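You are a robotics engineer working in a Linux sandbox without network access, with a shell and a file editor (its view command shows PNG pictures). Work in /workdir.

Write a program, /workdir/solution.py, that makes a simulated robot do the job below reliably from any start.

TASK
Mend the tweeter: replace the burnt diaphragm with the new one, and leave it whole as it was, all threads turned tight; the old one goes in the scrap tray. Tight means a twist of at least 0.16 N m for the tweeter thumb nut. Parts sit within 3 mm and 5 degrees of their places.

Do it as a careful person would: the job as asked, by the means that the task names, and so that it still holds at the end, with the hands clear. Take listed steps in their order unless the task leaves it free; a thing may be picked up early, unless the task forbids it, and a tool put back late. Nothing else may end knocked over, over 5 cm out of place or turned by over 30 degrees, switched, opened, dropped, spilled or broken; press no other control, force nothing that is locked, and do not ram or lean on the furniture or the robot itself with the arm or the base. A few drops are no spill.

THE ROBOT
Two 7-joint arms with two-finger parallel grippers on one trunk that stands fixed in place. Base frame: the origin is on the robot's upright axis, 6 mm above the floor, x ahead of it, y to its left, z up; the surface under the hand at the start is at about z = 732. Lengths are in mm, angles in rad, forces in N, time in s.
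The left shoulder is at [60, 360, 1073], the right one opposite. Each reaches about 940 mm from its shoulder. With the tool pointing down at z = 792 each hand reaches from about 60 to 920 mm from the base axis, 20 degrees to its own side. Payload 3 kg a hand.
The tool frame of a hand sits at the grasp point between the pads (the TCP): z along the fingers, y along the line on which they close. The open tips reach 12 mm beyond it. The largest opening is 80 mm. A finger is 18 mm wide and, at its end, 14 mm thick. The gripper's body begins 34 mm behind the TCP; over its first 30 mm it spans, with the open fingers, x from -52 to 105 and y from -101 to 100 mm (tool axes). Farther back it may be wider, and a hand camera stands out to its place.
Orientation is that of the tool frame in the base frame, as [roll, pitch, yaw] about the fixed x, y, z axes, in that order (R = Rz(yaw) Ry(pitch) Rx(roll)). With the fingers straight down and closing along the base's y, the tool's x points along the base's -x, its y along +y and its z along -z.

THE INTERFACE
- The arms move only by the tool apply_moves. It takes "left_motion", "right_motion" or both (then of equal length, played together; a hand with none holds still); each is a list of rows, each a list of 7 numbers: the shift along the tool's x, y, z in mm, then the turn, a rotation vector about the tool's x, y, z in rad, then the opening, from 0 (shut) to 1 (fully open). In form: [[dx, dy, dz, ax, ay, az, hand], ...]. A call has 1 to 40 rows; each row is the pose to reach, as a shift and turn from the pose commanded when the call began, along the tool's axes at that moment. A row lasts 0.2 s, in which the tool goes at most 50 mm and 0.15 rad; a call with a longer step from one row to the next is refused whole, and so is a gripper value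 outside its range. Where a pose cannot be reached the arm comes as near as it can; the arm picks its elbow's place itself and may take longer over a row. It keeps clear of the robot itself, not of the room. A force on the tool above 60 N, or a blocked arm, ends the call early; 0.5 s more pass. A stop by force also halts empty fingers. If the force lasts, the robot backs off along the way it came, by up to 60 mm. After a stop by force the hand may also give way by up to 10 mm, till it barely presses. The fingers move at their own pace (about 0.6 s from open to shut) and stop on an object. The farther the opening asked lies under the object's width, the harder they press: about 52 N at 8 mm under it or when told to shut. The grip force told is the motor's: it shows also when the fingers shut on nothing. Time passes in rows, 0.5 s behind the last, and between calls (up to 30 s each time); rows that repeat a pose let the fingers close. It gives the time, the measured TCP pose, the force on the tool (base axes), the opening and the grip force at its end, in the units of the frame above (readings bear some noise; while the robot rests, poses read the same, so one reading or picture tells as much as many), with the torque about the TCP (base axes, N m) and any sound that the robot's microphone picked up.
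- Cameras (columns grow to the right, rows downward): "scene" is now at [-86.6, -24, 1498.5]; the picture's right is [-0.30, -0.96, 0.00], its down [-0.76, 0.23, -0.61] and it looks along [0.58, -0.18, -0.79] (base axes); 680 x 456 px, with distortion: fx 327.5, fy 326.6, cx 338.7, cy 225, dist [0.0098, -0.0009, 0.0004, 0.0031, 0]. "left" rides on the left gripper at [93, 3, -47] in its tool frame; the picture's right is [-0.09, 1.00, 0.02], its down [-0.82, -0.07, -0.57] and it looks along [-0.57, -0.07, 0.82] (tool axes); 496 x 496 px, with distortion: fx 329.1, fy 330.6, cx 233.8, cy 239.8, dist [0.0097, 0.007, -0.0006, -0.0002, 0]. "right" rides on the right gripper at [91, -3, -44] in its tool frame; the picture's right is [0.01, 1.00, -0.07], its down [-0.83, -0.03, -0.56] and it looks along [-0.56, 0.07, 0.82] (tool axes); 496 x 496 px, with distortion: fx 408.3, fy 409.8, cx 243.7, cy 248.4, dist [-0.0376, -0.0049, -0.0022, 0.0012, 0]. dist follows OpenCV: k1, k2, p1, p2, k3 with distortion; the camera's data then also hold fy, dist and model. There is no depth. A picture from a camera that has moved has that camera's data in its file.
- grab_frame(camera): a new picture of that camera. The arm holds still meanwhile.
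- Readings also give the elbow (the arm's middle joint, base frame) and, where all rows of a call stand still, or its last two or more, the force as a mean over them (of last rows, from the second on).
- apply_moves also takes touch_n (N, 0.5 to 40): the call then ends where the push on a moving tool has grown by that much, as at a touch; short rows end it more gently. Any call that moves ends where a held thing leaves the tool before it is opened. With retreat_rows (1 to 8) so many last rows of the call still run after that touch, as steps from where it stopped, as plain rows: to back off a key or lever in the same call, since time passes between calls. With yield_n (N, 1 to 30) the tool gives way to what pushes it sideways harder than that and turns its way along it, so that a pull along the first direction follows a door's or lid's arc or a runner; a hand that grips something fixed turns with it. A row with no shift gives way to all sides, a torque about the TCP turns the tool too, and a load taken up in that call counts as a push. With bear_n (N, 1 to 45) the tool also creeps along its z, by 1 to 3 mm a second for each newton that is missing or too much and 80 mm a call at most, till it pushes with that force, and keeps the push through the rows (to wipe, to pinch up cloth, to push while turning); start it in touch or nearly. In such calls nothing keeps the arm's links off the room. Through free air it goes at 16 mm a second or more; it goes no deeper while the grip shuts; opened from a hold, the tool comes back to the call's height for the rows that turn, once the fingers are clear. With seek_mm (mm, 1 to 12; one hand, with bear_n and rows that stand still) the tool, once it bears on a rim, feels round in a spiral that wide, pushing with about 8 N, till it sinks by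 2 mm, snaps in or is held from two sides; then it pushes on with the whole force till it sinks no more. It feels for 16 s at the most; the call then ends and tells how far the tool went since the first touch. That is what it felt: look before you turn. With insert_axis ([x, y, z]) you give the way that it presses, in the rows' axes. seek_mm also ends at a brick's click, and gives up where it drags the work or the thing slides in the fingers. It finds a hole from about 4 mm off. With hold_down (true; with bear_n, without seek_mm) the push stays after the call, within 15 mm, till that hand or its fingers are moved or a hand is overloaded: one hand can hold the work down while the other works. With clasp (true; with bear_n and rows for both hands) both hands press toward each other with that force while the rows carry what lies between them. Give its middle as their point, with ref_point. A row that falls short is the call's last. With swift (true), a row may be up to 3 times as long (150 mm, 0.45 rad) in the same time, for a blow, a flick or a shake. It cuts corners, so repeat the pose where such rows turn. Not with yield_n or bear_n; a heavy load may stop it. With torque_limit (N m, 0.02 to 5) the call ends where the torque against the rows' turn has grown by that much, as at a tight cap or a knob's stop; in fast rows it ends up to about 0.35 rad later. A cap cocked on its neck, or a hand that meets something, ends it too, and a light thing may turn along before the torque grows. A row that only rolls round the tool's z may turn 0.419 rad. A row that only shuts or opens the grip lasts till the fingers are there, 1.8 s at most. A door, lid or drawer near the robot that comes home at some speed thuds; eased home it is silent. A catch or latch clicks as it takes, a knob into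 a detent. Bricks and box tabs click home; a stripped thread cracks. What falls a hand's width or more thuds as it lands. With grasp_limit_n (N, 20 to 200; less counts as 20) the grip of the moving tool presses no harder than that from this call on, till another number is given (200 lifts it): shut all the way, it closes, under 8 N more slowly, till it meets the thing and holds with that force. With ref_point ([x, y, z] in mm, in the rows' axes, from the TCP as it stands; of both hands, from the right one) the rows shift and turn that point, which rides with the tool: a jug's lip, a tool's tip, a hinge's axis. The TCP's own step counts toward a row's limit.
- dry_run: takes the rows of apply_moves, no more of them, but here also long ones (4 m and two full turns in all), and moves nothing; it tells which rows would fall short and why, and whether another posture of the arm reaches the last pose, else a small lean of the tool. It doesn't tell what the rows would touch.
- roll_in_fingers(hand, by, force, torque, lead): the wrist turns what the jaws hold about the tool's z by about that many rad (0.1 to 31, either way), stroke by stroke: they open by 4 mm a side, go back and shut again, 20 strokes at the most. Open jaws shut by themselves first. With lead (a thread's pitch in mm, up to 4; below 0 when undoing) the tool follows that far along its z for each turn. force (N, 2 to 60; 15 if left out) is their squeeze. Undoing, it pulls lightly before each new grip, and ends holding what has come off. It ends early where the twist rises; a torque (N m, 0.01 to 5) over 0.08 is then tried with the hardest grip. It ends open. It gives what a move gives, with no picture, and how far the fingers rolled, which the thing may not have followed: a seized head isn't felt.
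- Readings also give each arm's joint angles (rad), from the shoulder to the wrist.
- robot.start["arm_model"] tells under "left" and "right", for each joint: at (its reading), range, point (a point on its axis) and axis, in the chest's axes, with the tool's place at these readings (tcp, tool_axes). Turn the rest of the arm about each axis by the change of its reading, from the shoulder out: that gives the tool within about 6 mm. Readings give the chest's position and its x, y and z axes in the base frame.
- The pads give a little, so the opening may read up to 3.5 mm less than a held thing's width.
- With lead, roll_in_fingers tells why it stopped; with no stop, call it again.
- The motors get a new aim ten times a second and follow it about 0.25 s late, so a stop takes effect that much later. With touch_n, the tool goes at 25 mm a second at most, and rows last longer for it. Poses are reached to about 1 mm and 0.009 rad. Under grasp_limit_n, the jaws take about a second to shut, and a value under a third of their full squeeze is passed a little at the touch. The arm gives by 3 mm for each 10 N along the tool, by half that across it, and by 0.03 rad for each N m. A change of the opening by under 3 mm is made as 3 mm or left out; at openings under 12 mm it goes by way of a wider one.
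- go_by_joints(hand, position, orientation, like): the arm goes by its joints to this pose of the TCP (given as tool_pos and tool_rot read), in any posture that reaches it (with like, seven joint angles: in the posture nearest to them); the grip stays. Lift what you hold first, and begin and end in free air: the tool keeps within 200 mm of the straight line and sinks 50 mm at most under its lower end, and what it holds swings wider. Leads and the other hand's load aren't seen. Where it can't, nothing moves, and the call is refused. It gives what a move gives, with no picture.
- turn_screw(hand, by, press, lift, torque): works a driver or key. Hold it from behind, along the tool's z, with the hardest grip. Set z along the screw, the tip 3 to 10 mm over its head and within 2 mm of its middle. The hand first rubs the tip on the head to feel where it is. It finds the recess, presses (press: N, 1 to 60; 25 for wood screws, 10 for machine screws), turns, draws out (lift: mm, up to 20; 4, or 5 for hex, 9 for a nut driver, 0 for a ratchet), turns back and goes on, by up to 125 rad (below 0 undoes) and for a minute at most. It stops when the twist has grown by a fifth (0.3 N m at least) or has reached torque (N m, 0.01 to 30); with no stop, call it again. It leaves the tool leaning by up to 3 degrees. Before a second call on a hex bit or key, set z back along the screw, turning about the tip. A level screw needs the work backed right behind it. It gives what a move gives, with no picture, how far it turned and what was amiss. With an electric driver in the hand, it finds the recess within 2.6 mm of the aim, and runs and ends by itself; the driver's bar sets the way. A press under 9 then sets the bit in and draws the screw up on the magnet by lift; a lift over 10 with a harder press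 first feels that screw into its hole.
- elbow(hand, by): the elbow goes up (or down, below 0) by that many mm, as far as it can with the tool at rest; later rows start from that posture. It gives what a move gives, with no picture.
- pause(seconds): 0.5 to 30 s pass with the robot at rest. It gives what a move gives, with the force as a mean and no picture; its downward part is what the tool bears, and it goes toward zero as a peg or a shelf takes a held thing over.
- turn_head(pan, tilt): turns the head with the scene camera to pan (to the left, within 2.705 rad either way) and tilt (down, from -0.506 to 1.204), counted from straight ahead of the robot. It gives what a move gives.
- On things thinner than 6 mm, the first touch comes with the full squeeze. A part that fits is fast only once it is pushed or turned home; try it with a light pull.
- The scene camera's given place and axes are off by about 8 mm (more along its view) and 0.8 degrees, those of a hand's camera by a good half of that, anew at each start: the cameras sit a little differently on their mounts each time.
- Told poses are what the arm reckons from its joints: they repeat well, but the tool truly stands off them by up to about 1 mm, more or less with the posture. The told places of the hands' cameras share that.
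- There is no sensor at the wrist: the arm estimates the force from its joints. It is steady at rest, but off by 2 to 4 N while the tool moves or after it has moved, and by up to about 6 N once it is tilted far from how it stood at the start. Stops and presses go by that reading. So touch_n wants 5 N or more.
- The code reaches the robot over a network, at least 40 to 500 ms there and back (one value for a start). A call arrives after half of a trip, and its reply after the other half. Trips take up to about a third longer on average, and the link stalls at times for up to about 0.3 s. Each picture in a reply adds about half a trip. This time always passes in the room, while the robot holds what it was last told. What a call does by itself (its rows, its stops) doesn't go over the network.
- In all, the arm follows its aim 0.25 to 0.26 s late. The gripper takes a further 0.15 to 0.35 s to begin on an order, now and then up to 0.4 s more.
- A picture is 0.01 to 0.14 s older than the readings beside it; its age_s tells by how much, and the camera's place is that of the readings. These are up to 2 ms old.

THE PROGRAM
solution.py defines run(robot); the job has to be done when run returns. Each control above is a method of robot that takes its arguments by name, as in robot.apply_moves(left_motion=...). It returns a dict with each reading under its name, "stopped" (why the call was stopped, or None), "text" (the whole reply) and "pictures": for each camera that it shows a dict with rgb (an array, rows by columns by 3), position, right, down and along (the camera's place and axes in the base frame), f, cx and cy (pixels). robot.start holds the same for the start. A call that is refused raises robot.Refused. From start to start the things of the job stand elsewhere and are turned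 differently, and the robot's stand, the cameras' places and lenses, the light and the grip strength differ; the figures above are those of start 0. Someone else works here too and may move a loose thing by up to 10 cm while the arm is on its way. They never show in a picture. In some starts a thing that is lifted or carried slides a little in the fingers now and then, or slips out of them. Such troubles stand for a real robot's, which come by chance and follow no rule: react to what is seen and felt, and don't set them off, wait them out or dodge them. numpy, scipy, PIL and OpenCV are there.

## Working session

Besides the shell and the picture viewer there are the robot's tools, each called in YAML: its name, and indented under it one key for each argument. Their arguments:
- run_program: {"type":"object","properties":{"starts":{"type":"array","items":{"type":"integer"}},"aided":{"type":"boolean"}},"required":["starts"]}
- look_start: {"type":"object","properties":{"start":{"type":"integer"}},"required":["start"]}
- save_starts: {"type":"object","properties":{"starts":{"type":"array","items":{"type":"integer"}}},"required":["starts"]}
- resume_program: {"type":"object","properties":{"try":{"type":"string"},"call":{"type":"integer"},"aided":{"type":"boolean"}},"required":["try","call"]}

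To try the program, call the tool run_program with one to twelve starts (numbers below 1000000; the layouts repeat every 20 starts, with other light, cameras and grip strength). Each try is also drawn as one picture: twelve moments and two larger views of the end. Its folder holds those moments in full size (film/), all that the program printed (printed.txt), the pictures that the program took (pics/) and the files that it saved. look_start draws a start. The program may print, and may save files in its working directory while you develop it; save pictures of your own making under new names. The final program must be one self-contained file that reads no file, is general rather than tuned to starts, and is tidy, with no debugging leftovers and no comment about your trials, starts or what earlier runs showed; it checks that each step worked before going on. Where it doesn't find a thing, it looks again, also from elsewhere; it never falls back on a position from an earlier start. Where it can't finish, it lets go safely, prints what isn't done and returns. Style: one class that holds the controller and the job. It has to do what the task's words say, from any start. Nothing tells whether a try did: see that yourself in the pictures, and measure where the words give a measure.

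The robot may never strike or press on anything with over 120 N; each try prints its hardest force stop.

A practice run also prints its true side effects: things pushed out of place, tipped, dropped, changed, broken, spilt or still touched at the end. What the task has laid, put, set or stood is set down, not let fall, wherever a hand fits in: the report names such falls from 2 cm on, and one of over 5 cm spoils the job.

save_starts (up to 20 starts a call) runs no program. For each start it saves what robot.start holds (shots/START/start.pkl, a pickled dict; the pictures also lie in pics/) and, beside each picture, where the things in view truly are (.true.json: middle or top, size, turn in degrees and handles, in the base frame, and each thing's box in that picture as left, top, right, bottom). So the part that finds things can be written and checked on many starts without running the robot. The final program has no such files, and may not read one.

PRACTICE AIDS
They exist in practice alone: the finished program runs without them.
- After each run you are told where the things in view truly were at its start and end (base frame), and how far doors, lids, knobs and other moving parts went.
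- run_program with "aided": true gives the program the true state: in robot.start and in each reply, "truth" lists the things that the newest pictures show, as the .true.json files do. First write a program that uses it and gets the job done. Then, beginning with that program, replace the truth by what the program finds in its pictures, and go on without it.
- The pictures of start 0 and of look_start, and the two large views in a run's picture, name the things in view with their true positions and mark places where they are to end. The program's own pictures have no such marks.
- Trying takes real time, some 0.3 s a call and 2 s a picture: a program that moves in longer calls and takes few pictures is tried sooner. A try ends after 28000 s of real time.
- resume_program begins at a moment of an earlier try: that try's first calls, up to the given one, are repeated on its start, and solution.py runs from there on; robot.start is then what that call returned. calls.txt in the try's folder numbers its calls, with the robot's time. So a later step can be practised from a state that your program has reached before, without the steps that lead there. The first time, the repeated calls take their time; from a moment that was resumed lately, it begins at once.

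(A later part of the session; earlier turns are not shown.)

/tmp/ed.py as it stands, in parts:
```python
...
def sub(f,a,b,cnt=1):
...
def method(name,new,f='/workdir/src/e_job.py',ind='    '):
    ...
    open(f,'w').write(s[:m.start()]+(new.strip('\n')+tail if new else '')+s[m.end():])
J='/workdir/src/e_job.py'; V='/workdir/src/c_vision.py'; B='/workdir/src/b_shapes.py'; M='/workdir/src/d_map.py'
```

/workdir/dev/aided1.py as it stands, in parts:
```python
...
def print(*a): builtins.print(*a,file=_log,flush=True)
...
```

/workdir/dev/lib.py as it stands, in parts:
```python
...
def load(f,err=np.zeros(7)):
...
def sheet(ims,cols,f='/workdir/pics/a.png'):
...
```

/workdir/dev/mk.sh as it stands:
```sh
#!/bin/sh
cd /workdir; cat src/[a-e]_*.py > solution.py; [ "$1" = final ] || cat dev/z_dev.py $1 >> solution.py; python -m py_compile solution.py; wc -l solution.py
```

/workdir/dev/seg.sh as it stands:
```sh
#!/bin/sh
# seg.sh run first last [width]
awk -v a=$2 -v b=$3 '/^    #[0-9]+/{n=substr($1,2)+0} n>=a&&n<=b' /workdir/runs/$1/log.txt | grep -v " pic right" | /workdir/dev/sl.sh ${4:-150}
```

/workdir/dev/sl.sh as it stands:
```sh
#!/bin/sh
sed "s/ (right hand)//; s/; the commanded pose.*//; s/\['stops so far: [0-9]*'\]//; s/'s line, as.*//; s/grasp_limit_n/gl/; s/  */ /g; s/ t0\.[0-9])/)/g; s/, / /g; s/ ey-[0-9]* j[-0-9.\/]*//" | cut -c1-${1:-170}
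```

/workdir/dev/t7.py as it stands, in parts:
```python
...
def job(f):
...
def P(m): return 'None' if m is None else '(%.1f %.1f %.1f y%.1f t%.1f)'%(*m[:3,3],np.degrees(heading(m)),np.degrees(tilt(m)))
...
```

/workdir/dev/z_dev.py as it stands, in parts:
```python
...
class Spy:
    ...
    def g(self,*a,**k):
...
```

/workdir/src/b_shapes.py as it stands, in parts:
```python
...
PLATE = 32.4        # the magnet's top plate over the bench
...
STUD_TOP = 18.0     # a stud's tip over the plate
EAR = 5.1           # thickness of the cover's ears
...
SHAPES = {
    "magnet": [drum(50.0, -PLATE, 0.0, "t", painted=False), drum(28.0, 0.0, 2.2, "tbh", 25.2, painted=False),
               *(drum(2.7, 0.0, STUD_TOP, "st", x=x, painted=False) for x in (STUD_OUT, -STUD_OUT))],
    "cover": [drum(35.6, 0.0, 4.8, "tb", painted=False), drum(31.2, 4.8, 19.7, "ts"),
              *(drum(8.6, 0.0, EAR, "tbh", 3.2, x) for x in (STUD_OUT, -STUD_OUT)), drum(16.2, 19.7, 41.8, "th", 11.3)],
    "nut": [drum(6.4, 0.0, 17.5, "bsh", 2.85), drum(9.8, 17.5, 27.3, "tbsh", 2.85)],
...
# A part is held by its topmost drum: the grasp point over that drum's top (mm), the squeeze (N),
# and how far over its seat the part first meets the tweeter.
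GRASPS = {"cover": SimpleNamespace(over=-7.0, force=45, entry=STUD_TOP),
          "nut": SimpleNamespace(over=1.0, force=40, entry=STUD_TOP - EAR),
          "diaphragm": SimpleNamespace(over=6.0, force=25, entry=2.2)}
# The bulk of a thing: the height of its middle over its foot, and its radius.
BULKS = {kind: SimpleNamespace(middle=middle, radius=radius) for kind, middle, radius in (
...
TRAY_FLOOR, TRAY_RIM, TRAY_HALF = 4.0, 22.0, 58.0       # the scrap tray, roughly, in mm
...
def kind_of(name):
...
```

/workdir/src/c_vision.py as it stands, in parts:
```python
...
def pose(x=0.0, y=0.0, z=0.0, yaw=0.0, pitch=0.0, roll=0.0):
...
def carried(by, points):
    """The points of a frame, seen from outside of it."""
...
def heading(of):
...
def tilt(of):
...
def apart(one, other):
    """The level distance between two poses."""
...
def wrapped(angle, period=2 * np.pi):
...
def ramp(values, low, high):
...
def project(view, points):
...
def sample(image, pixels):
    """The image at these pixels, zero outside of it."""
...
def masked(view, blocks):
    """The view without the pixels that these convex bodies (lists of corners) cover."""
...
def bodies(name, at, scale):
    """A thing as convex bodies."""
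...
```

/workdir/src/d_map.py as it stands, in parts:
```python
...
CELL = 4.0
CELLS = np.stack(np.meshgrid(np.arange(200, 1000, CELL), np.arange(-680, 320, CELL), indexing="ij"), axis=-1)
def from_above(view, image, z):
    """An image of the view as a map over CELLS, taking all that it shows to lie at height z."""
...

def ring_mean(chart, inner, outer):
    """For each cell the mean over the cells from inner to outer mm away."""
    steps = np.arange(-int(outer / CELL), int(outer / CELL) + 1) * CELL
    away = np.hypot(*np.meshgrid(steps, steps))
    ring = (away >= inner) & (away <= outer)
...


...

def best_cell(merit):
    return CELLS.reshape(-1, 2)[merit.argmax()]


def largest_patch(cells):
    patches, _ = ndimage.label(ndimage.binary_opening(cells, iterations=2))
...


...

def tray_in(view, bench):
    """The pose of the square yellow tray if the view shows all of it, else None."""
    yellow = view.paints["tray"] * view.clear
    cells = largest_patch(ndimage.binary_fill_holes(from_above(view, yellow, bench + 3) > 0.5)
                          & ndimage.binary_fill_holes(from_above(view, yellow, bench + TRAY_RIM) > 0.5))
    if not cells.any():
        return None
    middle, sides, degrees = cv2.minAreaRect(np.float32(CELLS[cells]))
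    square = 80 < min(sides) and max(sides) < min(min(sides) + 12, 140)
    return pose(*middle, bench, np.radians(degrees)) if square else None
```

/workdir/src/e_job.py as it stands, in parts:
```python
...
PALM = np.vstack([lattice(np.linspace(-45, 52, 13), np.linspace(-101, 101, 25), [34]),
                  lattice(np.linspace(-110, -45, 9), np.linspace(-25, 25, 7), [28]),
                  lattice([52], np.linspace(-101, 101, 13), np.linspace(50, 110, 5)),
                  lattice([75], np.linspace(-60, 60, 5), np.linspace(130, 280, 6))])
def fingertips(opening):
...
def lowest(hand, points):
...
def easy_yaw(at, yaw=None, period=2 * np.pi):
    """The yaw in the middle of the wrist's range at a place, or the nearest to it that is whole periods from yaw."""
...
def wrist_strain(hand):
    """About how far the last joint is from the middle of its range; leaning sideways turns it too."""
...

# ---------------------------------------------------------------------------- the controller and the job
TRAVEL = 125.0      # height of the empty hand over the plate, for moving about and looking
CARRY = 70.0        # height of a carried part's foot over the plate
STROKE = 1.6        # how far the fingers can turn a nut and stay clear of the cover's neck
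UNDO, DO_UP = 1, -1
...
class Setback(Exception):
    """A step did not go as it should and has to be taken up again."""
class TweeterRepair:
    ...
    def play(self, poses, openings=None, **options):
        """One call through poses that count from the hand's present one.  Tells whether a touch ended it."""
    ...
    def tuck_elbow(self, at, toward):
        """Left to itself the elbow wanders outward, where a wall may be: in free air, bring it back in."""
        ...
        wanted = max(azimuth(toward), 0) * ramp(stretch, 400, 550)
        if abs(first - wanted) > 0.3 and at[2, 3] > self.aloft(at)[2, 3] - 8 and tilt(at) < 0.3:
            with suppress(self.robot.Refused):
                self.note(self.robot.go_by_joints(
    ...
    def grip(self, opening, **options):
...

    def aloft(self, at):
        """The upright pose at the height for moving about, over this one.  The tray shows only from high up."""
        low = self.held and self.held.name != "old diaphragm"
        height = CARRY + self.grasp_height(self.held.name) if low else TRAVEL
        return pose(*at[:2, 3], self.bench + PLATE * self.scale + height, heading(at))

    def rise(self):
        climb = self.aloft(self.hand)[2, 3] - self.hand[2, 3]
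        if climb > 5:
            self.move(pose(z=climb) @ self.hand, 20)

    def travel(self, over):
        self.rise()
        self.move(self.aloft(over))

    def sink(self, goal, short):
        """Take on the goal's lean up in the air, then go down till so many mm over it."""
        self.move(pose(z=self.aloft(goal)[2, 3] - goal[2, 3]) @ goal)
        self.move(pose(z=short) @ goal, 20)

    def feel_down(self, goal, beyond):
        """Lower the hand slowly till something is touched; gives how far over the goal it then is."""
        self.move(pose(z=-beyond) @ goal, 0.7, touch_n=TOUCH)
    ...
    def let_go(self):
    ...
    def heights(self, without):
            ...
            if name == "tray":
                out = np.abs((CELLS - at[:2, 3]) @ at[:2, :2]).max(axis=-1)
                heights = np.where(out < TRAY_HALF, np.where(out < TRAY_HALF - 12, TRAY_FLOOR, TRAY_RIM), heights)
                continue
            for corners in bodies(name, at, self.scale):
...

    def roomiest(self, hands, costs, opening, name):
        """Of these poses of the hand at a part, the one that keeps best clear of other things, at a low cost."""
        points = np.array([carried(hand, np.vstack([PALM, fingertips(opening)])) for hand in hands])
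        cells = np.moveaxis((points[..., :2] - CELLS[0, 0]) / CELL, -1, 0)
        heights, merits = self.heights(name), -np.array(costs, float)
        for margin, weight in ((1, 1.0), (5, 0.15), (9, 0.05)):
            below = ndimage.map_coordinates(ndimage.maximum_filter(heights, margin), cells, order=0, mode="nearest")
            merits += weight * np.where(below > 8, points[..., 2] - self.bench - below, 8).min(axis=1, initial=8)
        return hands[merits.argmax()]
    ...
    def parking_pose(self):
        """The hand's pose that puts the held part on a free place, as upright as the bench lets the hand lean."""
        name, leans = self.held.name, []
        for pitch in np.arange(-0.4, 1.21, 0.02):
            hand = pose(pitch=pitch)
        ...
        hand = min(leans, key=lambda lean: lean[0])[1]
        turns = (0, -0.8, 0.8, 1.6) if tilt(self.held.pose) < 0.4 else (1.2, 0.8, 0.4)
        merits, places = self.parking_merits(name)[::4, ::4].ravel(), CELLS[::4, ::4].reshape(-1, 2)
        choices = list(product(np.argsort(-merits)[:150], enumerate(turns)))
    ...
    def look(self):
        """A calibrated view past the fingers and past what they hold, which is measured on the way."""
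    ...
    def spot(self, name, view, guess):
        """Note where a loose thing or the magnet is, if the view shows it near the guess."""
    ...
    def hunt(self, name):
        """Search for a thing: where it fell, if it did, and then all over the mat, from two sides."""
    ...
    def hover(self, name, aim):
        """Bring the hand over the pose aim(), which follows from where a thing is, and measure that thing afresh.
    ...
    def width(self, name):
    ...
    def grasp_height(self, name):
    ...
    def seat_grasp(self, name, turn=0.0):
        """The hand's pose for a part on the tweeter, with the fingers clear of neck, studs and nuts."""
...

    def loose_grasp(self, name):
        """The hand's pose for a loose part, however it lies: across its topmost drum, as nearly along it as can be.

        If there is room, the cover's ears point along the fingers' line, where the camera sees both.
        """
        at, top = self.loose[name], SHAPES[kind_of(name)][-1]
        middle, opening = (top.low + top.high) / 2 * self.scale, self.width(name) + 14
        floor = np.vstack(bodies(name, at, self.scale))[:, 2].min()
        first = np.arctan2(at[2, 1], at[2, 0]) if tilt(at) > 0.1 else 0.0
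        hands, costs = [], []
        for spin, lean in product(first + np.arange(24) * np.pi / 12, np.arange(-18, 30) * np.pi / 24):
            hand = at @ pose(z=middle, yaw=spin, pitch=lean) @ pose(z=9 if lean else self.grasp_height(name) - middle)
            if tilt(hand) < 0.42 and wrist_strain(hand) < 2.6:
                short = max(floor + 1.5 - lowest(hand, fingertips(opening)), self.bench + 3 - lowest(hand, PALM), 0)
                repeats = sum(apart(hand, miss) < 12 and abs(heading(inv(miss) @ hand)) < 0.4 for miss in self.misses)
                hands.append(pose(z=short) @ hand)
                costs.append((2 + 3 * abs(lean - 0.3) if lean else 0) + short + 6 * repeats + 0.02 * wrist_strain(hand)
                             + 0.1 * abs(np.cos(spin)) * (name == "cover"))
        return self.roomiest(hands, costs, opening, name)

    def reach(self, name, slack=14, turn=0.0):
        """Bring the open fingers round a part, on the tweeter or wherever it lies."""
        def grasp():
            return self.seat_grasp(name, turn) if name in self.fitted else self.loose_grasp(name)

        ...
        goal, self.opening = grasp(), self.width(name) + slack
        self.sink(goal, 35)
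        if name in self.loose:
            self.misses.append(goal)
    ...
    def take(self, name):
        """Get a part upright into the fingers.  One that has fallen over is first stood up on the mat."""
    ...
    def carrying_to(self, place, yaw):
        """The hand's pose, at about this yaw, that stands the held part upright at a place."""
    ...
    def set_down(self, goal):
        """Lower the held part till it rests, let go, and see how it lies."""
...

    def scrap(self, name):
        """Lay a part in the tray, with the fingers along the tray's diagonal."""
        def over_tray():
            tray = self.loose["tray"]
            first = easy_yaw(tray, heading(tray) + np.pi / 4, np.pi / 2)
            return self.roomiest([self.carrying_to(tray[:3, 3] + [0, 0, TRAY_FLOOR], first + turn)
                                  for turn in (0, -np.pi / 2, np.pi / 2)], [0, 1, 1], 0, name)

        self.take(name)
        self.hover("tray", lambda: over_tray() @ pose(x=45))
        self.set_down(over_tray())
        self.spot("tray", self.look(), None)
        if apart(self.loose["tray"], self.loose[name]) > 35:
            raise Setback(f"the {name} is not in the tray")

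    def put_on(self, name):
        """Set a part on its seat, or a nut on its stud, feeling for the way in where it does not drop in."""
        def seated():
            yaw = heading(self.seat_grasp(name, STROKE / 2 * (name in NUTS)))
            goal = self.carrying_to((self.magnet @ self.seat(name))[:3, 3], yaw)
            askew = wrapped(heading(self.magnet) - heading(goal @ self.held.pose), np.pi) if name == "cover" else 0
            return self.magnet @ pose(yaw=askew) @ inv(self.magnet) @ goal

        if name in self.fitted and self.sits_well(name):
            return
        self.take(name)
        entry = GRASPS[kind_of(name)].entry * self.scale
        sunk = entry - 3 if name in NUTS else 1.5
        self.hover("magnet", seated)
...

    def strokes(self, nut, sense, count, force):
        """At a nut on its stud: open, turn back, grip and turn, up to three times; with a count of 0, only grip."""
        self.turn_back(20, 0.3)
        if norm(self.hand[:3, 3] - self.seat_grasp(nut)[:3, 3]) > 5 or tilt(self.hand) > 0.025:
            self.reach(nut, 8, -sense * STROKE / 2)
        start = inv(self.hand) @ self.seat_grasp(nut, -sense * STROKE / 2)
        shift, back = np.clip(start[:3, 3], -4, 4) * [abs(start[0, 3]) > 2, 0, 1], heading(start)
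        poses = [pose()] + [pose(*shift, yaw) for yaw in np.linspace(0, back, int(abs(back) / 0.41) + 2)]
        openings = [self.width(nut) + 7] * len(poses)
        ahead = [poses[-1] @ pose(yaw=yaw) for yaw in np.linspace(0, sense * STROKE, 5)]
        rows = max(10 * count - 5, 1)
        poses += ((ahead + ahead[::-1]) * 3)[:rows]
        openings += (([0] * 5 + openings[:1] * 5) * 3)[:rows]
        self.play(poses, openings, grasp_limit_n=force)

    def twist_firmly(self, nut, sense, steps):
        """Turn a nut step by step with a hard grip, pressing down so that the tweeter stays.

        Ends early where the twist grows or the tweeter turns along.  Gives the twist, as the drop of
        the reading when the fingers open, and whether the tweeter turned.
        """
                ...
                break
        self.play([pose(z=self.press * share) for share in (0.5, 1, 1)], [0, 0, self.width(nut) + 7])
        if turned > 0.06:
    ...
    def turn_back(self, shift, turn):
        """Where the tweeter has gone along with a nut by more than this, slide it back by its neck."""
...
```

```bash
cd /workdir && cp -r src src_v2 && cat > /tmp/e1.py <<'E'
exec(open('/workdir/dev/ed.py').read())
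sub(J,'''# ---------------------------------------------------------------------------- the controller and the job
''','''def line(start, goal, step):
    """The hand's poses after start on the straight way to goal, at most so many mm and a row's turn apart."""
    ends = []
    for at in (start, goal):
        roll, pitch, yaw = Rotation.from_matrix(at[:3, :3]).as_euler("xyz")
        ends.append(np.array([*at[:3, 3], easy_yaw(at, yaw), pitch, roll]))
    way = ends[1] - ends[0]
    count = int(max(norm(way[:3]) / step, np.abs(way[3:]).sum() / 0.14)) + 1
    return [pose(*numbers) for numbers in np.linspace(*ends, count + 1)[1:]]


# ---------------------------------------------------------------------------- the controller and the job
''')
sub(J,'''STROKE = 1.6 ''','''SKIM = 38.0         # and over the bench, on its way into the tray
STROKE = 1.6 ''')
method('move','''
    def move(self, goal, step=30.0, via=(), **options):
        """Take the hand to a pose in straight lines, by so many mm a row.  Tells whether a touch stopped it."""
        path = [self.hand]
        for at in (*via, goal):
            path += line(path[-1], at, step)
        rows = 5 if step > 10 else 40
        for first in range(0, len(path) - 1, rows):
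            start, *rest = path[first:first + rows + 1]
            if step > 10:
                self.tuck_elbow(start, rest[-1])
            if self.play([inv(start) @ at for at in rest], **options):
                return True
        return False
''')
sub(J,'''        if abs(first - wanted) > 0.3 and at[2, 3] > self.aloft(at)[2, 3] - 8 and tilt(at) < 0.3:
''','''        if abs(first - wanted) > 0.3 and at[2, 3] > max(self.aloft(at)[2, 3] - 8, self.bench + 100) and tilt(at) < 0.3:
''')
method('aloft','''
    def aloft(self, at):
        """The upright pose at the height for moving about, over this one.

        The old diaphragm is kept just clear of what stands there, so that it cannot fall far into the tray.
        """
        if not self.held:
            return pose(*at[:2, 3], self.bench + PLATE * self.scale + TRAVEL, heading(at))
        name = self.held.name
        down = pose(*at[:2, 3], self.bench + self.grasp_height(name), heading(at))
        if name != "old diaphragm":
            return pose(z=PLATE * self.scale + CARRY) @ down
        points = carried(down, np.vstack([PALM, fingertips(self.gap), *bodies(name, self.held.pose, self.scale)]))
        return pose(z=max(SKIM, 12 - headroom(points - [0, 0, self.bench], self.heights(name), 13))) @ down
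''')
method('rise','''
    def rise(self, more=0.0):
        climb = self.aloft(self.hand)[2, 3] + more - self.hand[2, 3]
        if climb > 5:
            self.move(pose(z=climb) @ self.hand, 20)
''')
method('travel','''
    def travel(self, over):
        """Take the hand over a pose, nowhere lower than the height for moving about."""
        self.rise()
        *via, goal = line(self.hand, self.aloft(over), 29)
        self.move(goal, via=[pose(z=max(self.aloft(at)[2, 3] - at[2, 3], 0)) @ at for at in via])
''')
method('sink','''
    def sink(self, goal, short):
        """Take on the goal's lean up in the air, then go down till so many mm over it."""
        over = self.aloft(goal)[2, 3] - goal[2, 3]
        self.move(pose(z=over) @ goal)
        self.move(pose(z=min(short, over)) @ goal, 20)
''')
method('roomiest','''
    def roomiest(self, hands, costs, opening, name):
        """Of these poses of the hand at a part, the one that keeps best clear of other things, at a low cost."""
        points = np.array([carried(hand, np.vstack([PALM, fingertips(opening)])) for hand in hands]) - [0, 0, self.bench]
        heights = self.heights(name)
        merits = sum(weight * headroom(points, heights, span) for span, weight in ((1, 1.0), (5, 0.15), (9, 0.05)))
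        return hands[np.argmax(merits - costs)]
''')
sub(J,'''        self.rise()
        for aside in (-130''','''        self.rise(40)
        for aside in (-130''')
sub(J,'''            self.rise()
            self.move(pose(z=80) @ self.hand)
''','''            self.rise(80)
''')
method('scrap','''
    def scrap(self, name):
        """Lay a part in the tray, with the fingers along the tray's diagonal."""
        def over_tray():
            tray = self.loose["tray"]
            first = easy_yaw(tray, heading(tray) + np.pi / 4, np.pi / 2)
            return self.roomiest([self.carrying_to(tray[:3, 3] + [0, 0, TRAY_FLOOR], first + turn)
                                  for turn in (0, -np.pi / 2, np.pi / 2)], [0, 1, 1], 0, name)

        if name in self.dropped:
            self.hunt(name)
        if self.lies_in_tray(name):
            return
        if "tray" not in self.loose:
            self.hunt("tray")
        self.take(name)
        self.hover("tray", over_tray)
        self.set_down(over_tray())
        if not self.lies_in_tray(name):
            raise Setback(f"the {name} is not in the tray")

    def lies_in_tray(self, name):
        if not {name, "tray"} <= self.loose.keys():
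            return False
        self.spot("tray", self.look(), self.loose["tray"])
        corners = np.vstack(bodies(name, inv(self.loose["tray"]) @ self.loose[name], self.scale))
        return np.abs(corners[:, :2]).max() < TRAY_HALF + 5 and corners[:, 2].max() < TRAY_RIM
''')
method('strokes','''
    def strokes(self, nut, sense, count, force):
        """At a nut on its stud: open, turn back, grip and turn, up to three times; with a count of 0, only grip.

        The hand is first centred on the nut again, or the strokes would shove the tweeter about.
        """
        self.let_go()
        self.turn_back(20, 0.3)
        if norm(self.hand[:3, 3] - self.seat_grasp(nut)[:3, 3]) > 5 or tilt(self.hand) > 0.025:
            self.reach(nut, 8, -sense * STROKE / 2)
        start = inv(self.hand) @ self.seat_grasp(nut, -sense * STROKE / 2)
        shift, back = start[:3, 3] * [0.8, 0.8, 1], heading(start)
        poses = [pose(*shift, yaw) for yaw in np.linspace(0, back, int(abs(back) / 0.41) + 2)]
        openings = [self.opening] * len(poses)
        ahead = [poses[-1] @ pose(yaw=yaw) for yaw in np.linspace(0, sense * STROKE, 5)]
        rows = max(10 * count - 5, 1)
        poses += ((ahead + ahead[::-1]) * 3)[:rows]
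        openings += (([0] * 5 + [self.opening] * 5) * 3)[:rows]
        self.play(poses, openings, grasp_limit_n=force)
''')
sub(J,"[0, 0, self.width(nut) + 7])","[0, 0, self.gap + 9])")
sub(M,'''def largest_patch(''','''def headroom(points, heights, span):
    """How far, up to 8 mm, the lowest of each row of points is over a map of heights, within a span of cells."""
    cells = np.moveaxis((points[..., :2] - CELLS[0, 0]) / CELL, -1, 0)
    below = ndimage.map_coordinates(ndimage.maximum_filter(heights, span), cells, order=0, mode="nearest")
    return np.where(below > 8, points[..., 2] - below, 8).min(axis=-1, initial=8)


def largest_patch(''')
E
python /tmp/e1.py && dev/mk.sh && cat dev/lib.py && ls runs/019_start75/*.pkl | wc -l; grep -n "tray" runs/019_start75/log.txt | head -20; python - <<'E'
import json,glob
for s in range(0,40,3):
    f=glob.glob('/workdir/shots/%d/**/*scene*.true.json'%s,recursive=True)[0]
    d=json.load(open(f)); d=d['things'] if isinstance(d,dict) else d
    print([ {k:v for k,v in x.items() if k in('size','foot_top_z','centre','top')} for x in d if x['name']=='scrap tray'])
E
```

```text
1399 solution.py
import pickle,glob,sys,os,time
from PIL import Image
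for f in sorted(glob.glob('/workdir/src/[a-e]_*.py')): exec(open(f).read())
np.set_printoptions(precision=2, suppress=True, linewidth=200)
DOWN=np.diag([-1.,1,-1,1])
def load(f,err=np.zeros(7)):
    d=pickle.load(open(f,'rb')); v=corrected(make_view(d['pic']),err); v.rgb=np.ascontiguousarray(d['pic']['rgb']); v.truth=d.get('truth'); r=d['read']
    [x.setdefault('centre',x.get('top')) for l in (v.truth or {}).values() for x in l]
    v.hand=pose(*r['right_tool_pos'],*r['right_tool_rot'][::-1])@DOWN; v.gap=r['right_finger_gap']; v.d=d
    if v.rgb.shape[1]<600: v=masked(v,finger_bodies(v.hand,v.gap))
    return v
def draw(v,scene,scale,S=600,full=False):
    U=[project(v,carried(at,outline(v,scene,i,scale)[0]*scale)) for i,(n,at) in enumerate(scene)]
    A=np.vstack(U); c=(A.min(0)+A.max(0))/2; h=(A.max(0)-A.min(0)).max()/2+10; box=(c[0]-h,c[1]-h,2*h)
    if full: box=(0,0,496)
    k=S/box[2]; M=np.array([[k,0,-box[0]*k],[0,k,-box[1]*k]])
    im=cv2.warpAffine(v.rgb,M,(S,S),flags=cv2.INTER_CUBIC); im=(255*(im/255.)**0.65).astype(np.uint8)
    cl=cv2.warpAffine(v.clear,M,(S,S)); im[(cl>.3)&(cl<.7)]=(0,255,255)
    for q in A: cv2.circle(im,(int((q[0]-box[0])*k*16),int((q[1]-box[1])*k*16)),12,(255,0,255),-1,cv2.LINE_AA,4)
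    return im
def sheet(ims,cols,f='/workdir/pics/a.png'):
    ims=list(ims)
    while len(ims)%cols: ims.append(ims[0]*0)
    Image.fromarray(np.vstack([np.hstack(ims[i:i+cols]) for i in range(0,len(ims),cols)])).save(f)
177
1:        TRUE mag[652 -3 731 y-138 t0] cov[652 -3 769 y-138 t0] new[630 -410 731 y-156 t0] nut[687 28 775 y-138 t0] [617 -35 776 y-9 t0] old[652 -3 769 y-138 t0] tray[730 -258 731 y-130 t0]
33:  > see_loose [tray] -> (730.6 -258.1 731.2 y50.2 t0.0) 
356:  > see_loose [tray] -> (732.0 -256.0 731.2 y45.0 t0.0) 
365:  > see_loose [tray] -> (729.6 -258.0 731.2 y50.2 t0.0) 
374:  > see_loose [tray] -> (732.0 -256.0 731.2 y45.0 t0.0) 
383:  > see_loose [tray] -> (730.2 -258.2 731.2 y50.2 t0.0) 
384:!! SETBACK the tray could not be measured
395:  > see_loose [tray] -> (730.3 -259.1 731.2 y51.3 t0.0) 
413:  > see_loose [tray] -> (729.5 -258.6 731.2 y50.2 t0.0) 
[{'centre': [510.0, -276.0, 743.0], 'size': [113.0, 113.0, 23.0], 'foot_top_z': [731.0, 755.0]}]
[{'centre': [519.0, -399.0, 752.0], 'size': [108.0, 108.0, 23.0], 'foot_top_z': [741.0, 764.0]}]
[{'centre': [638.0, -224.0, 752.0], 'size': [106.0, 106.0, 22.0], 'foot_top_z': [741.0, 762.0]}]
[{'centre': [579.0, -180.0, 742.0], 'size': [103.0, 103.0, 24.0], 'foot_top_z': [730.0, 754.0]}]
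[{'centre': [543.0, -210.0, 746.0], 'size': [118.0, 118.0, 20.0], 'foot_top_z': [735.0, 756.0]}]
[{'centre': [730.0, -258.0, 742.0], 'size': [116.0, 116.0, 22.0], 'foot_top_z': [731.0, 753.0]}]
[{'centre': [679.0, -264.0, 756.0], 'size': [111.0, 111.0, 21.0], 'foot_top_z': [745.0, 766.0]}]
[{'centre': [639.0, -273.0, 750.0], 'size': [102.0, 102.0, 23.0], 'foot_top_z': [738.0, 761.0]}]
[{'centre': [628.0, -260.0, 758.0], 'size': [104.0, 104.0, 21.0], 'foot_top_z': [747.0, 768.0]}]
[{'centre': [708.0, -277.0, 755.0], 'size': [110.0, 110.0, 21.0], 'foot_top_z': [744.0, 766.0]}]
[{'centre': [548.0, -376.0, 753.0], 'size': [105.0, 105.0, 22.0], 'foot_top_z': [742.0, 764.0]}]
[{'centre': [688.0, -193.0, 743.0], 'size': [107.0, 107.0, 21.0], 'foot_top_z': [732.0, 754.0]}]
[{'centre': [676.0, -356.0, 748.0], 'size': [109.0, 109.0, 23.0], 'foot_top_z': [737.0, 760.0]}]
[{'centre': [511.0, -49.0, 752.0], 'size': [118.0, 118.0, 23.0], 'foot_top_z': [740.0, 764.0]}]
```

```bash
cd /workdir && cat > /tmp/e2.py <<'E'
exec(open('/workdir/dev/ed.py').read())
method('tray_in','''
def tray_in(view, bench):
    """The pose of the square yellow tray if the view shows enough of it, else None."""
    yellow = (2 * view.paints["tray"] - 1) * view.clear
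    votes = np.minimum(from_above(view, yellow, bench + TRAY_FLOOR), from_above(view, yellow, bench + TRAY_RIM))
    trials = []
    for yaw in np.arange(0, np.pi / 2, 0.07):
        out = square_out(pose(*CELLS[30, 30], 0, yaw))[:61, :61] - TRAY_HALF
        merit = mean_under(votes, ramp(-out, -3, 9)) - 2 * mean_under(votes > 0.5, (out > 8) & (out < 24))
        trials.append((merit.max(), pose(*best_cell(merit), bench, yaw)))
    merit, at = max(trials, key=lambda trial: trial[0])
    return at if merit > 0.25 else None
''',M,'')
method('ring_mean','''
def mean_under(chart, stencil):
    """For each cell the mean of a map under a stencil that is centred there."""
    return cv2.filter2D(np.float32(chart), -1, np.float32(stencil / stencil.sum()), borderType=cv2.BORDER_CONSTANT)


def ring_mean(chart, inner, outer):
    """For each cell the mean over the cells from inner to outer mm away."""
    steps = np.arange(-int(outer / CELL), int(outer / CELL) + 1) * CELL
    away = np.hypot(*np.meshgrid(steps, steps))
    return mean_under(chart, (away >= inner) & (away <= outer))
''',M,'')
sub(M,'''def best_cell(''','''def square_out(at):
    """For each cell half the side of the square round this pose on which it lies."""
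    return np.abs((CELLS - at[:2, 3]) @ at[:2, :2]).max(axis=-1)


def best_cell(''')
sub(J,'''                out = np.abs((CELLS - at[:2, 3]) @ at[:2, :2]).max(axis=-1)
                heights = np.where(out < TRAY_HALF, np.where(out < TRAY_HALF - 12, TRAY_FLOOR, TRAY_RIM), heights)
''','''                out = square_out(at) - TRAY_HALF
                heights = np.where(out < 0, np.where(out < -12, TRAY_FLOOR, TRAY_RIM), heights)
''')
E
python /tmp/e2.py; cat > dev/t10.py <<'E'
exec(open('t7.py').read())
import re
src=open('/workdir/src/d_map.py').read(); exec(src[src.index('def tray_in'):].replace('return at if merit > 0.25 else None','return at,merit'))
from multiprocessing import Pool
def one(f):
    j,d=job(f)
    if j.magnet is None or d['pic']['rgb'].shape[1]>600: return
    v=load(f,j.lens)
    if j.held: v=masked(v,bodies(j.held.name,j.hand@j.held.pose,1.03*j.scale))
    t=v.truth['scrap tray'][0]; at,m=tray_in(v,j.bench); T=pose(*t['centre'][:2],j.bench,np.radians(t['yaw']))
    vis=(np.minimum(from_above(v,v.clear,j.bench+4),from_above(v,v.clear,j.bench+22))[square_out(T)<t['size'][0]/2]).mean()
    return f,vis,m,apart(at,T),np.degrees(wrapped(heading(at)-heading(T),np.pi/2))
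fs=[f for r in sys.argv[2:] for f in sorted(glob.glob('../runs/%s*/x_*.pkl'%r))[::int(sys.argv[1])]]
with Pool(8) as p: R=[r for r in p.map(one,fs) if r]
A=np.array([r[1:] for r in R]); print(len(A))
for lo,hi in zip([-1,.05,.2,.3,.4,.5,.6,.8],[.05,.2,.3,.4,.5,.6,.8,1.1]):
    a=A[(A[:,0]>lo)&(A[:,0]<=hi)]; ok=a[a[:,1]>.25]
    print('vis',lo,hi,'n',len(a),'merit',np.percentile(a[:,1],[0,10,50,90,100]),'found',len(ok),*(('err',np.percentile(ok[:,2],[50,90,100]),'yaw',np.percentile(abs(ok[:,3]),[50,90,100])) if len(ok) else ()))
for r in R:
    if r[2]>.25 and r[3]>12 or r[1]>.6 and r[2]<.25: print(r[0],np.array(r[1:]))
E
cd dev; nproc; time python t10.py 4 013 014 019 2>&1 | tail -40
```

```text
2
013_start76 first nut mag (684.4 -34.7 774.8 y50.1 t0.0) park (584.0 -152.0 768.8 y61.8 t0.0) 0.14s
      new diaphragm (555.0 -245.4 738.1 y0.0 t0.0) (555.0 -245.4 756.1 y60.0 t0.0) 0.08s
013_start76 second nut mag (684.1 -34.8 774.8 y50.2 t0.0) park (568.0 -72.0 768.8 y23.8 t0.0) 0.13s
      new diaphragm (555.0 -245.4 738.1 y0.0 t0.0) (555.0 -245.4 756.1 y60.0 t0.0) 0.08s
      first nut (556.4 -148.5 738.1 y-37.7 t0.0) (556.4 -148.5 770.0 y67.3 t0.0) 0.07s
013_start76 cover mag (684.0 -34.7 774.8 y49.9 t0.0) park (711.7 -184.4 778.2 y55.2 t0.0) 0.12s
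      new diaphragm (555.0 -245.4 738.1 y0.0 t0.0) (555.0 -245.4 756.1 y60.0 t0.0) 0.07s
      first nut (556.4 -148.5 738.1 y-37.7 t0.0) (556.4 -148.5 770.0 y67.3 t0.0) 0.07s
      second nut (564.0 25.8 738.1 y7.2 t0.0) (564.0 25.8 770.0 y82.2 t0.0) 0.07s
013_start76 old diaphragm mag (683.6 -34.6 774.8 y50.1 t0.0) park (550.7 -56.6 754.3 y26.0 t0.0) 0.12s
      new diaphragm (555.0 -245.4 738.1 y0.0 t0.0) (555.0 -245.4 756.1 y60.0 t0.0) 0.08s
      first nut (556.4 -148.5 738.1 y-37.7 t0.0) (556.4 -148.5 770.0 y67.3 t0.0) 0.08s
      second nut (564.0 25.8 738.1 y7.2 t0.0) (564.0 25.8 770.0 y82.2 t0.0) 0.07s
      cover (712.0 -184.2 738.1 y-129.9 t0.0) (712.0 -184.2 778.4 y140.1 t0.0) 0.07s
013_start76 new diaphragm mag (683.6 -34.6 774.8 y50.1 t0.0) park (600.3 -231.6 756.6 y53.4 t0.0) 0.12s
      first nut (556.4 -148.5 738.1 y-37.7 t0.0) (556.4 -148.5 770.0 y67.3 t0.0) 0.08s
      second nut (564.0 25.8 738.1 y7.2 t0.0) (564.0 25.8 770.0 y82.2 t0.0) 0.08s
      cover (712.0 -184.2 738.1 y-129.9 t0.0) (712.0 -184.2 778.4 y140.1 t0.0) 0.07s
      old diaphragm (676.5 -357.2 742.1 y-8.2 t0.0) (676.5 -357.2 760.1 y81.8 t0.0) 0.08s
1023
vis -1 0.05 n 766 merit [0.   0.   0.   0.04 0.12] found 0
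vis 0.05 0.2 n 79 merit [0.   0.   0.08 0.12 0.15] found 0
vis 0.2 0.3 n 19 merit [0.09 0.11 0.17 0.2  0.26] found 1 err [22.36 22.36 22.36] yaw [3.02 3.02 3.02]
vis 0.3 0.4 n 17 merit [0.   0.   0.16 0.31 0.32] found 3 err [3.61 4.3  4.47] yaw [0.99 1.07 1.09]
vis 0.4 0.5 n 14 merit [0.   0.06 0.1  0.34 0.42] found 5 err [4.12 4.24 4.24] yaw [0.18 0.61 0.9 ]
vis 0.5 0.6 n 11 merit [0.   0.   0.09 0.51 0.52] found 3 err [2.   2.93 3.16] yaw [1.1  1.18 1.2 ]
vis 0.6 0.8 n 10 merit [0.01 0.01 0.54 0.64 0.68] found 7 err [3.   4.51 5.1 ] yaw [1.1  1.89 2.91]
vis 0.8 1.1 n 107 merit [0.01 0.28 0.76 0.85 0.92] found 99 err [1.41 3.16 5.83] yaw [1.1  2.05 3.88]
../runs/013_start62/x_188.pkl [  0.94   0.01  76.42 -13.9 ]
../runs/013_start73/x_180.pkl [ 0.91  0.19 55.66  1.2 ]
../runs/013_start73/x_196.pkl [ 0.91  0.19 55.66  1.2 ]
../runs/013_start74/x_344.pkl [0.8  0.01 1.41 0.02]
../runs/013_start74/x_352.pkl [  0.78   0.01  77.32 -17.79]
../runs/014_start67/x_168.pkl [1.   0.23 3.16 1.1 ]
../runs/014_start71/x_154.pkl [ 0.27  0.26 22.36  3.02]
../runs/014_start71/x_244.pkl [ 0.82  0.04  2.   -0.99]
../runs/014_start71/x_372.pkl [ 0.87  0.16  2.   -0.99]
../runs/019_start67/x_167.pkl [1.   0.22 3.16 1.1 ]
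../runs/019_start67/x_187.pkl [0.94 0.21 1.41 1.1 ]
../runs/019_start67/x_466.pkl [0.66 0.2  3.16 1.1 ]
real	1m43.438s
user	3m9.568s
sys	0m8.884s
```

```bash
cd /workdir/dev && sed -i '/^if __name__/,$d' t7.py && cat > /tmp/v.py <<'E'
exec(open('t7.py').read())
ims=[]
for f in ['013_start62/x_188','013_start73/x_180','013_start74/x_344','019_start67/x_167']:
    v=load('../runs/'+f+'.pkl'); ims.append(np.vstack([v.rgb,np.uint8(np.dstack([v.paints['tray']*255]*3))])[::2,::2])
    t=v.truth['scrap tray'][0]; px=project(v,np.array([[*t['centre'][:2],t['foot_top_z'][0]+4]])+[[-30,0,0]]); print(f,px,sample(v.rgb,px),sample(v.logs,px)-sample(v.logs,px)[0,1])
sheet(ims,4)
E
python /tmp/v.py
```

```text
013_start62/x_188 [[112.41 287.65]] [[157 129  38]] [[ 0.19  0.   -1.13]]
013_start73/x_180 [[371.45 258.4 ]] [[66 63 26]] [[ 0.04  0.   -0.73]]
013_start74/x_344 [[ 80.3  284.71]] [[115  96  25]] [[ 0.17  0.   -1.17]]
019_start67/x_167 [[325.99 205.36]] [[98 83 46]] [[ 0.19  0.   -0.53]]
```

View /workdir/pics/a.png

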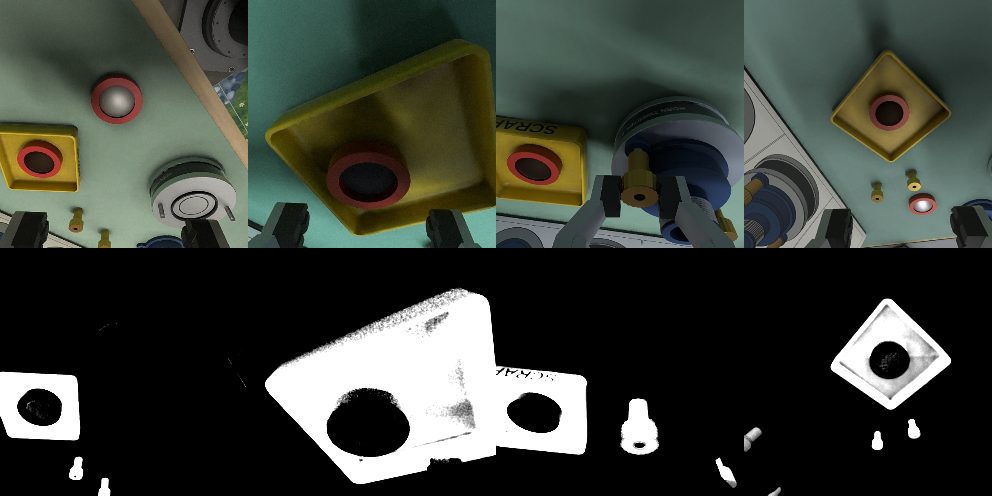

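```bash
cd /workdir/dev && cat > /tmp/e3.py <<'E'
exec(open('/workdir/dev/ed.py').read())
sub(M,'''    yellow = (2 * view.paints["tray"] - 1) * view.clear
''','''    yellow = np.where(ndimage.binary_fill_holes(view.paints["tray"] > 0.2), view.clear, -0.5 * view.clear)
''')
E
python /tmp/e3.py; sed -i 's/Pool(8)/Pool(2)/' t10.py; python t10.py 3 013 014 019 2>&1 | tail -30
```

```text
1362
vis -1 0.05 n 1039 merit [0.   0.   0.01 0.09 0.24] found 0
vis 0.05 0.2 n 98 merit [0.   0.04 0.1  0.14 0.17] found 0
vis 0.2 0.3 n 31 merit [0.09 0.16 0.18 0.23 0.28] found 3 err [5.66 5.93 6.  ] yaw [0.99 5.89 7.12]
vis 0.3 0.4 n 22 merit [0.04 0.12 0.23 0.33 0.37] found 10 err [2.24 4.66 6.32] yaw [0.91 1.2  2.14]
vis 0.4 0.5 n 19 merit [0.06 0.07 0.34 0.39 0.44] found 11 err [ 2.24  7.07 20.25] yaw [0.99 1.1  6.82]
vis 0.5 0.6 n 8 merit [0.1  0.14 0.44 0.55 0.57] found 6 err [2.83 5.4  6.32] yaw [1.01 1.54 1.87]
vis 0.6 0.8 n 23 merit [0.17 0.24 0.62 0.76 0.8 ] found 20 err [ 3.58  5.17 18.36] yaw [ 1.1   4.83 12.09]
vis 0.8 1.1 n 122 merit [0.61 0.72 0.86 0.93 0.99] found 122 err [1.71 3.16 7.07] yaw [ 1.1   2.05 17.98]
../runs/013_start69/x_039.pkl [ 0.64  0.53 18.36 12.09]
../runs/013_start74/x_410.pkl [0.6  0.17 1.41 0.02]
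../runs/014_start65/x_201.pkl [0.77 0.21 1.41 0.02]
../runs/019_start65/x_382.pkl [0.76 0.24 1.   0.02]
../runs/019_start73/x_359.pkl [ 0.43  0.34 20.25 -6.82]
```

```bash
cd /workdir/dev && cat > /tmp/e4.py <<'E'
exec(open('/workdir/dev/ed.py').read())
sub(M,"merit > 0.25 else","merit > 0.3 else")
sub(B,'''# and how far over its seat the part first meets the tweeter.
GRASPS = {"cover": SimpleNamespace(over=-7.0, force=45, entry=STUD_TOP),
          "nut": SimpleNamespace(over=1.0, force=40, entry=STUD_TOP - EAR),
          "diaphragm": SimpleNamespace(over=6.0, force=25, entry=2.2)}
''','''# how far the fingers may lean from the upright and from the part's axis, and how far over its
# seat the part first meets the tweeter.
GRASPS = {"cover": SimpleNamespace(over=-7.0, force=45, tilt=0.85, lean=1.5, entry=STUD_TOP),
          "nut": SimpleNamespace(over=1.0, force=40, tilt=0.42, lean=3.9, entry=STUD_TOP - EAR),
          "diaphragm": SimpleNamespace(over=6.0, force=25, tilt=0.42, lean=3.9, entry=2.2)}
''')
method('loose_grasp','''
    def loose_grasp(self, name):
        """The hand's pose for a loose part, however it lies: across its topmost drum, as nearly along it as can be.

        If there is room, the cover's ears point along the fingers' line, where the camera sees both.
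        """
        at, top, most = self.loose[name], SHAPES[kind_of(name)][-1], GRASPS[kind_of(name)]
        middle, opening = (top.low + top.high) / 2 * self.scale, self.width(name) + 14
        floor = np.vstack(bodies(name, at, self.scale))[:, 2].min()
        first = np.arctan2(at[2, 1], at[2, 0]) if tilt(at) > 0.1 else 0.0
        hands, costs = [], []
        for spin, lean in product(first + np.arange(24) * np.pi / 12, np.arange(-18, 30) * np.pi / 24):
            hand = at @ pose(z=middle, yaw=spin, pitch=lean) @ pose(z=9 if lean else self.grasp_height(name) - middle)
            if tilt(hand) < most.tilt and abs(lean) < most.lean and wrist_strain(hand) < 2.6:
                short = max(floor + 1.5 - lowest(hand, fingertips(opening)), self.bench + 3 - lowest(hand, PALM), 0)
                repeats = sum(apart(hand, miss) < 12 and abs(heading(inv(miss) @ hand)) < 0.4 for miss in self.misses)
                hands.append(pose(z=short) @ hand)
                costs.append((2 + 3 * abs(lean - 0.3) if lean else 0) + short + 6 * repeats + 0.02 * wrist_strain(hand)
                             + 0.1 * abs(np.cos(spin)) * (name == "cover"))
        if not hands:
            del self.loose[name]
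            raise Setback(f"the {name} lies so that the fingers cannot take it")
        return self.roomiest(hands, costs, opening, name)
''')
sub(J,'''        self.sink(goal, 35)
''','''        self.sink(goal @ pose(z=35), 0)
''')
sub(J,"for pitch in np.arange(-0.4, 1.21, 0.02):","for pitch in np.arange(-0.7, 1.21, 0.02):")
sub(J,'''        turns = (0, -0.8, 0.8, 1.6) if tilt(self.held.pose) < 0.4 else (1.2, 0.8, 0.4)
''','''        leaning = (1.2, 0.8, 0.4) if hand[0, 2] > 0 else (-0.7, -1.1, -0.3)
        turns = (0, -0.8, 0.8, 1.6) if tilt(self.held.pose) < 0.4 else leaning
''')
E
python /tmp/e4.py; ./seg.sh 019_start66 128 168 150; cat x2.py x3.py
```

```text
 #128 t293 2 {'gl': 45} (599.7 12.2 821.3 y64.5) F [1.0 -0.1 0.8] Mz -0.13 g 37.4 45.8 
 TRUE cov[599 12 780 y-25 t0]
 #130 t296 10 (599.7 11.6 845.0 y64.5) F [2.3 0.3 0.0] Mz -0.09 g 37.6 44.8 
 TRUE cov[599 12 803 y-25 t0]
 #131 t297 3 (599.8 12.1 891.1 y64.5) F [2.3 -1.1 -0.3] Mz 0.0 g 37.6 44.7 
 TRUE cov[600 12 850 y-25 t0]
 > lift [cover] -> None {name:cover gap:37.400 scale:1.180 pose:(-0.2 0.4 -41.7 y-90.1)}
== park [] real 398
 #132 t298 0 {'J': 1} (600.0 12.4 890.7 y64.6) F [1.2 -1.0 0.1] Mz -0.04 g 37.6 45.2 
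 TRUE cov[600 12 849 y-25 t0]
INJECT cover
 #133 t300 5 (703.0 -70.4 891.2 y61.9) F [1.1 0.4 0.8] Mz -0.01 g 42.7 0.0 
 TRUE cov[639 -188 697 y-79 t125] nut[573 -138 741 y-167 t0] [504 -152 741 y-93 t0] tray[661 -310 741 y106 t0]
!! SETBACK the cover slipped from the fingers
 #134 t301 2 (703.0 -70.8 891.5 y61.9) F [1.8 0.4 0.2] Mz -0.09 g 51.7 0.1 
 TRUE cov[626 -151 698 y-68 t125]
 #135 t302 1 (703.2 -70.6 904.6 y61.9) F [1.8 -0.1 -0.3] Mz -0.08 g 51.7 0.0 
 TRUE cov[627 -149 697 y-66 t125]
== take_off [cover] real 403
== take [cover] real 403
== reach [cover] real 403
== hunt [cover] real 403
 #136 t304 5 (694.5 -70.1 929.4 y24.9) F [0.6 0.7 1.2] Mz -0.09 g 79.7 0.2 
 #137 t305 4 (688.4 -71.1 949.7 y-5.0) F [1.5 0.5 0.4] Mz -0.26 g 79.7 0.0 
 #139 t307 5 (693.5 -79.1 949.8 y33.8) F [2.2 0.0 0.7] Mz -0.12 g 79.7 0.1 
 #140 t308 4 (698.0 -84.6 949.3 y64.6) F [1.4 -0.7 0.1] Mz -0.07 g 79.7 0.0 
 #142 t310 5 (706.4 -84.5 949.1 y102.5) F [1.6 0.6 -0.5] Mz 0.04 g 79.7 0.1 
 #143 t312 4 (713.8 -84.0 949.5 y132.9) F [1.9 -0.4 0.5] Mz -0.05 g 79.7 0.0 
 > inspect [cover] -> False (array([703.  -70.4]) 'None')
 #145 t329 5 (672.9 -139.3 983.9 y97.9 t3.6) F [1.9 -0.1 1.4] Mz -0.15 g 79.7 0.1 
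 #146 t330 5 (632.0 -195.6 1019.6 y62.6 t7.5) F [2.9 0.2 0.1] Mz -0.28 g 79.7 0.0 
 #147 t332 5 (592.1 -251.4 1053.9 y27.7 t10.9) F [1.3 -0.6 0.7] Mz -0.09 g 79.7 0.1 
 #148 t334 4 (559.3 -295.3 1081.5 y-0.3 t14.0) F [1.7 0.6 0.9] Mz -0.06 g 79.7 0.2 
 #150 t336 4 (559.4 -166.8 1081.3 y0.3 t14.6) F [1.8 0.3 1.1] Mz -0.02 g 79.7 0.0 
 #152 t337 4 (560.1 -15.8 1081.6 y-0.2 t14.2) F [2.8 0.3 0.0] Mz -0.04 g 79.7 0.0 
 #154 t339 5 (595.5 -103.5 988.1 y-5.0 t3.9) F [1.8 0.0 1.5] Mz -0.02 g 79.7 0.0 
 #155 t340 2 (609.4 -138.4 949.9 y-7.4) F [2.2 -1.2 1.1] Mz -0.1 g 79.7 0.0 
 #157 t342 5 (614.2 -145.9 950.0 y31.2) F [2.7 0.8 0.7] Mz -0.2 g 79.7 0.1 
 #158 t343 4 (617.2 -152.6 949.9 y61.6) F [2.6 -0.1 0.9] Mz -0.12 g 79.7 0.1 
 #160 t345 5 (626.7 -152.7 949.3 y99.7) F [1.2 0.3 -0.1] Mz -0.16 g 79.7 0.1 
 #161 t346 4 (633.9 -151.8 949.5 y130.2) F [1.2 -0.6 1.1] Mz -0.21 g 79.7 0.1 
 > inspect [cover] -> True (array([ 624. -140.]) '(606.9 -145.4 784.4 y113.9 t124.7)')
 #163 t363 5 (635.8 -149.2 912.4 y170.1) F [2.0 0.6 0.2] Mz -0.15 g 79.7 0.0 
 #164 t364 0 {'J': 1} (635.2 -149.7 911.8 y169.8) F [1.3 0.4 0.2] Mz -0.12 g 79.7 0.0 
 #165 t365 1 (635.3 -149.6 904.0 y177.8) F [1.6 0.9 0.6] Mz -0.1 g 79.7 0.1 
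 > see_loose [cover] -> (607.0 -145.3 784.4 y113.8 t124.7) 
 #167 t366 2 (636.6 -149.6 905.6 y177.9 t12.3) F [1.8 0.7 1.0] Mz -0.09 g 51.7 0.1 
 #168 t368 5 (640.9 -147.9 829.6 y177.9 t13.3) F [0.3 -3.4 42.0] Mz -0.1 g 53.3 7.3 
 TRUE cov[629 -149 698 y-64 t128]
def _rel(self):
    T=self.robot.truth; m=T['horn tweeter magnet'][0]; n=min(T['tweeter thumb nut'],key=lambda x:norm(np.array(x['centre'][:2])-self.hand[:2,3]))
    return int(m['yaw']%360),int((n['yaw']-m['yaw'])%360)
def _x(self):
    self.clear_left_hand(); nut='first nut'; TweeterRepair.strayed=lambda *a:False
    self.strokes(nut,DO_UP,0,45); self.watch_nut(nut)
    def go(sense,press,shift,lean,rows=4,n=8):
        self.strokes(nut,sense,0,52); f0=self.force
        inward=((self.magnet-self.hand)[:3,3]*[1,1,0]/apart(self.magnet,self.hand))@self.hand[:3,:3]
        def at(s):
            p=pose(*(inward*shift*s)[:2],-press*s); p[:3,:3]=Rotation.from_rotvec(np.cross([0,0,1],inward)*lean*s).as_matrix(); return p
        self.play([at(.3),at(.6),at(1)]); p=at(1); df=(self.force-f0)@self.hand[:3,:3]
        out=['in %.1f z %.1f'%(-df@inward,df[2]),self.twist,_rel(self)]
        m0=_rel(self)[0]
        for i in range(n):
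            R=p.copy(); R[:3,3]=0
            self.play([inv(R)@pose(yaw=sense*0.2*r/rows)@R for r in range(1,rows+1)]); p=p@inv(R)@pose(yaw=sense*.2)@R; out.append((self.twist,*_rel(self)))
            if abs(m0-_rel(self)[0])>6: break
        out.append('Fz %.0f'%self.force[2])
        self.play([inv(p) @ pose(yaw=heading(p))] * 3, [0, 0, self.width(nut) + 7]); out.append(self.twist)
        if sense<0: print(press,shift,lean,rows,*out)
        self.grip(0); self.watch_nut(nut)
    for a in ((9,0,0),(9,2,0),(9,4,0),(9,2,.03),(14,0,0),(14,3,0),(9,2,0,1),(1,0,0)):
        go(-1,*a); go(1,14,3,0,n=2)
TweeterRepair.run=_x
def _x(self):
    self.clear_left_hand(); self.press=10; self.misses=[]; self.held=None; self.opening=0; self.dropped={'old diaphragm':self.hand[:2,3]}; self.loose.pop('old diaphragm',None)
    _at(self,self.scrap,'old diaphragm'); self.withdraw()
TweeterRepair.run=_x
```

```bash
cd /workdir/dev && sed -i 's/else (-0.7, -1.1, -0.3)/else (-1.1, -0.8)/' ../src/e_job.py && python res.py 019_start66 162 4 && ./mk.sh dev/x_res.py && cat > /tmp/v.py <<'E'
exec(open('t7.py').read())
j,d=job('../runs/019_start66/x_166.pkl'); j.misses=[]
t=time.time(); g=j.loose_grasp('cover'); print(P(g),time.time()-t, P(inv(g)@j.loose['cover']), lowest(g,PALM)-j.bench, lowest(g,fingertips(50))-j.bench, g[:3,0],g[:3,2])
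j.held=SimpleNamespace(name='cover',pose=inv(g)@j.loose.pop('cover')); h=j.parking_pose(); print(P(h),P(h@j.held.pose),lowest(h,PALM)-j.bench, np.vstack(bodies('cover',h@j.held.pose,j.scale))[:,2].min()-j.bench)
E
python /tmp/v.py
```

```text
/workdir/runs/019_start66/x_166.pkl ['magnet', 'old diaphragm'] ['tray', 'new diaphragm', 'first nut', 'second nut', 'cover'] None
1425 solution.py
(642.2 -150.1 776.6 y-13.8 t44.5) 0.0523066520690918 (-31.6 1.3 -18.2 y84.6 t82.5) 3.0 11.713435268524108 [ 0.72 -0.18 -0.67] [0.69 0.12 0.71]
(748.4 -104.2 803.6 y-2.4 t40.1) (736.1 -102.3 769.4 y59.4 t42.4) 12.618400053472783 0.0
```

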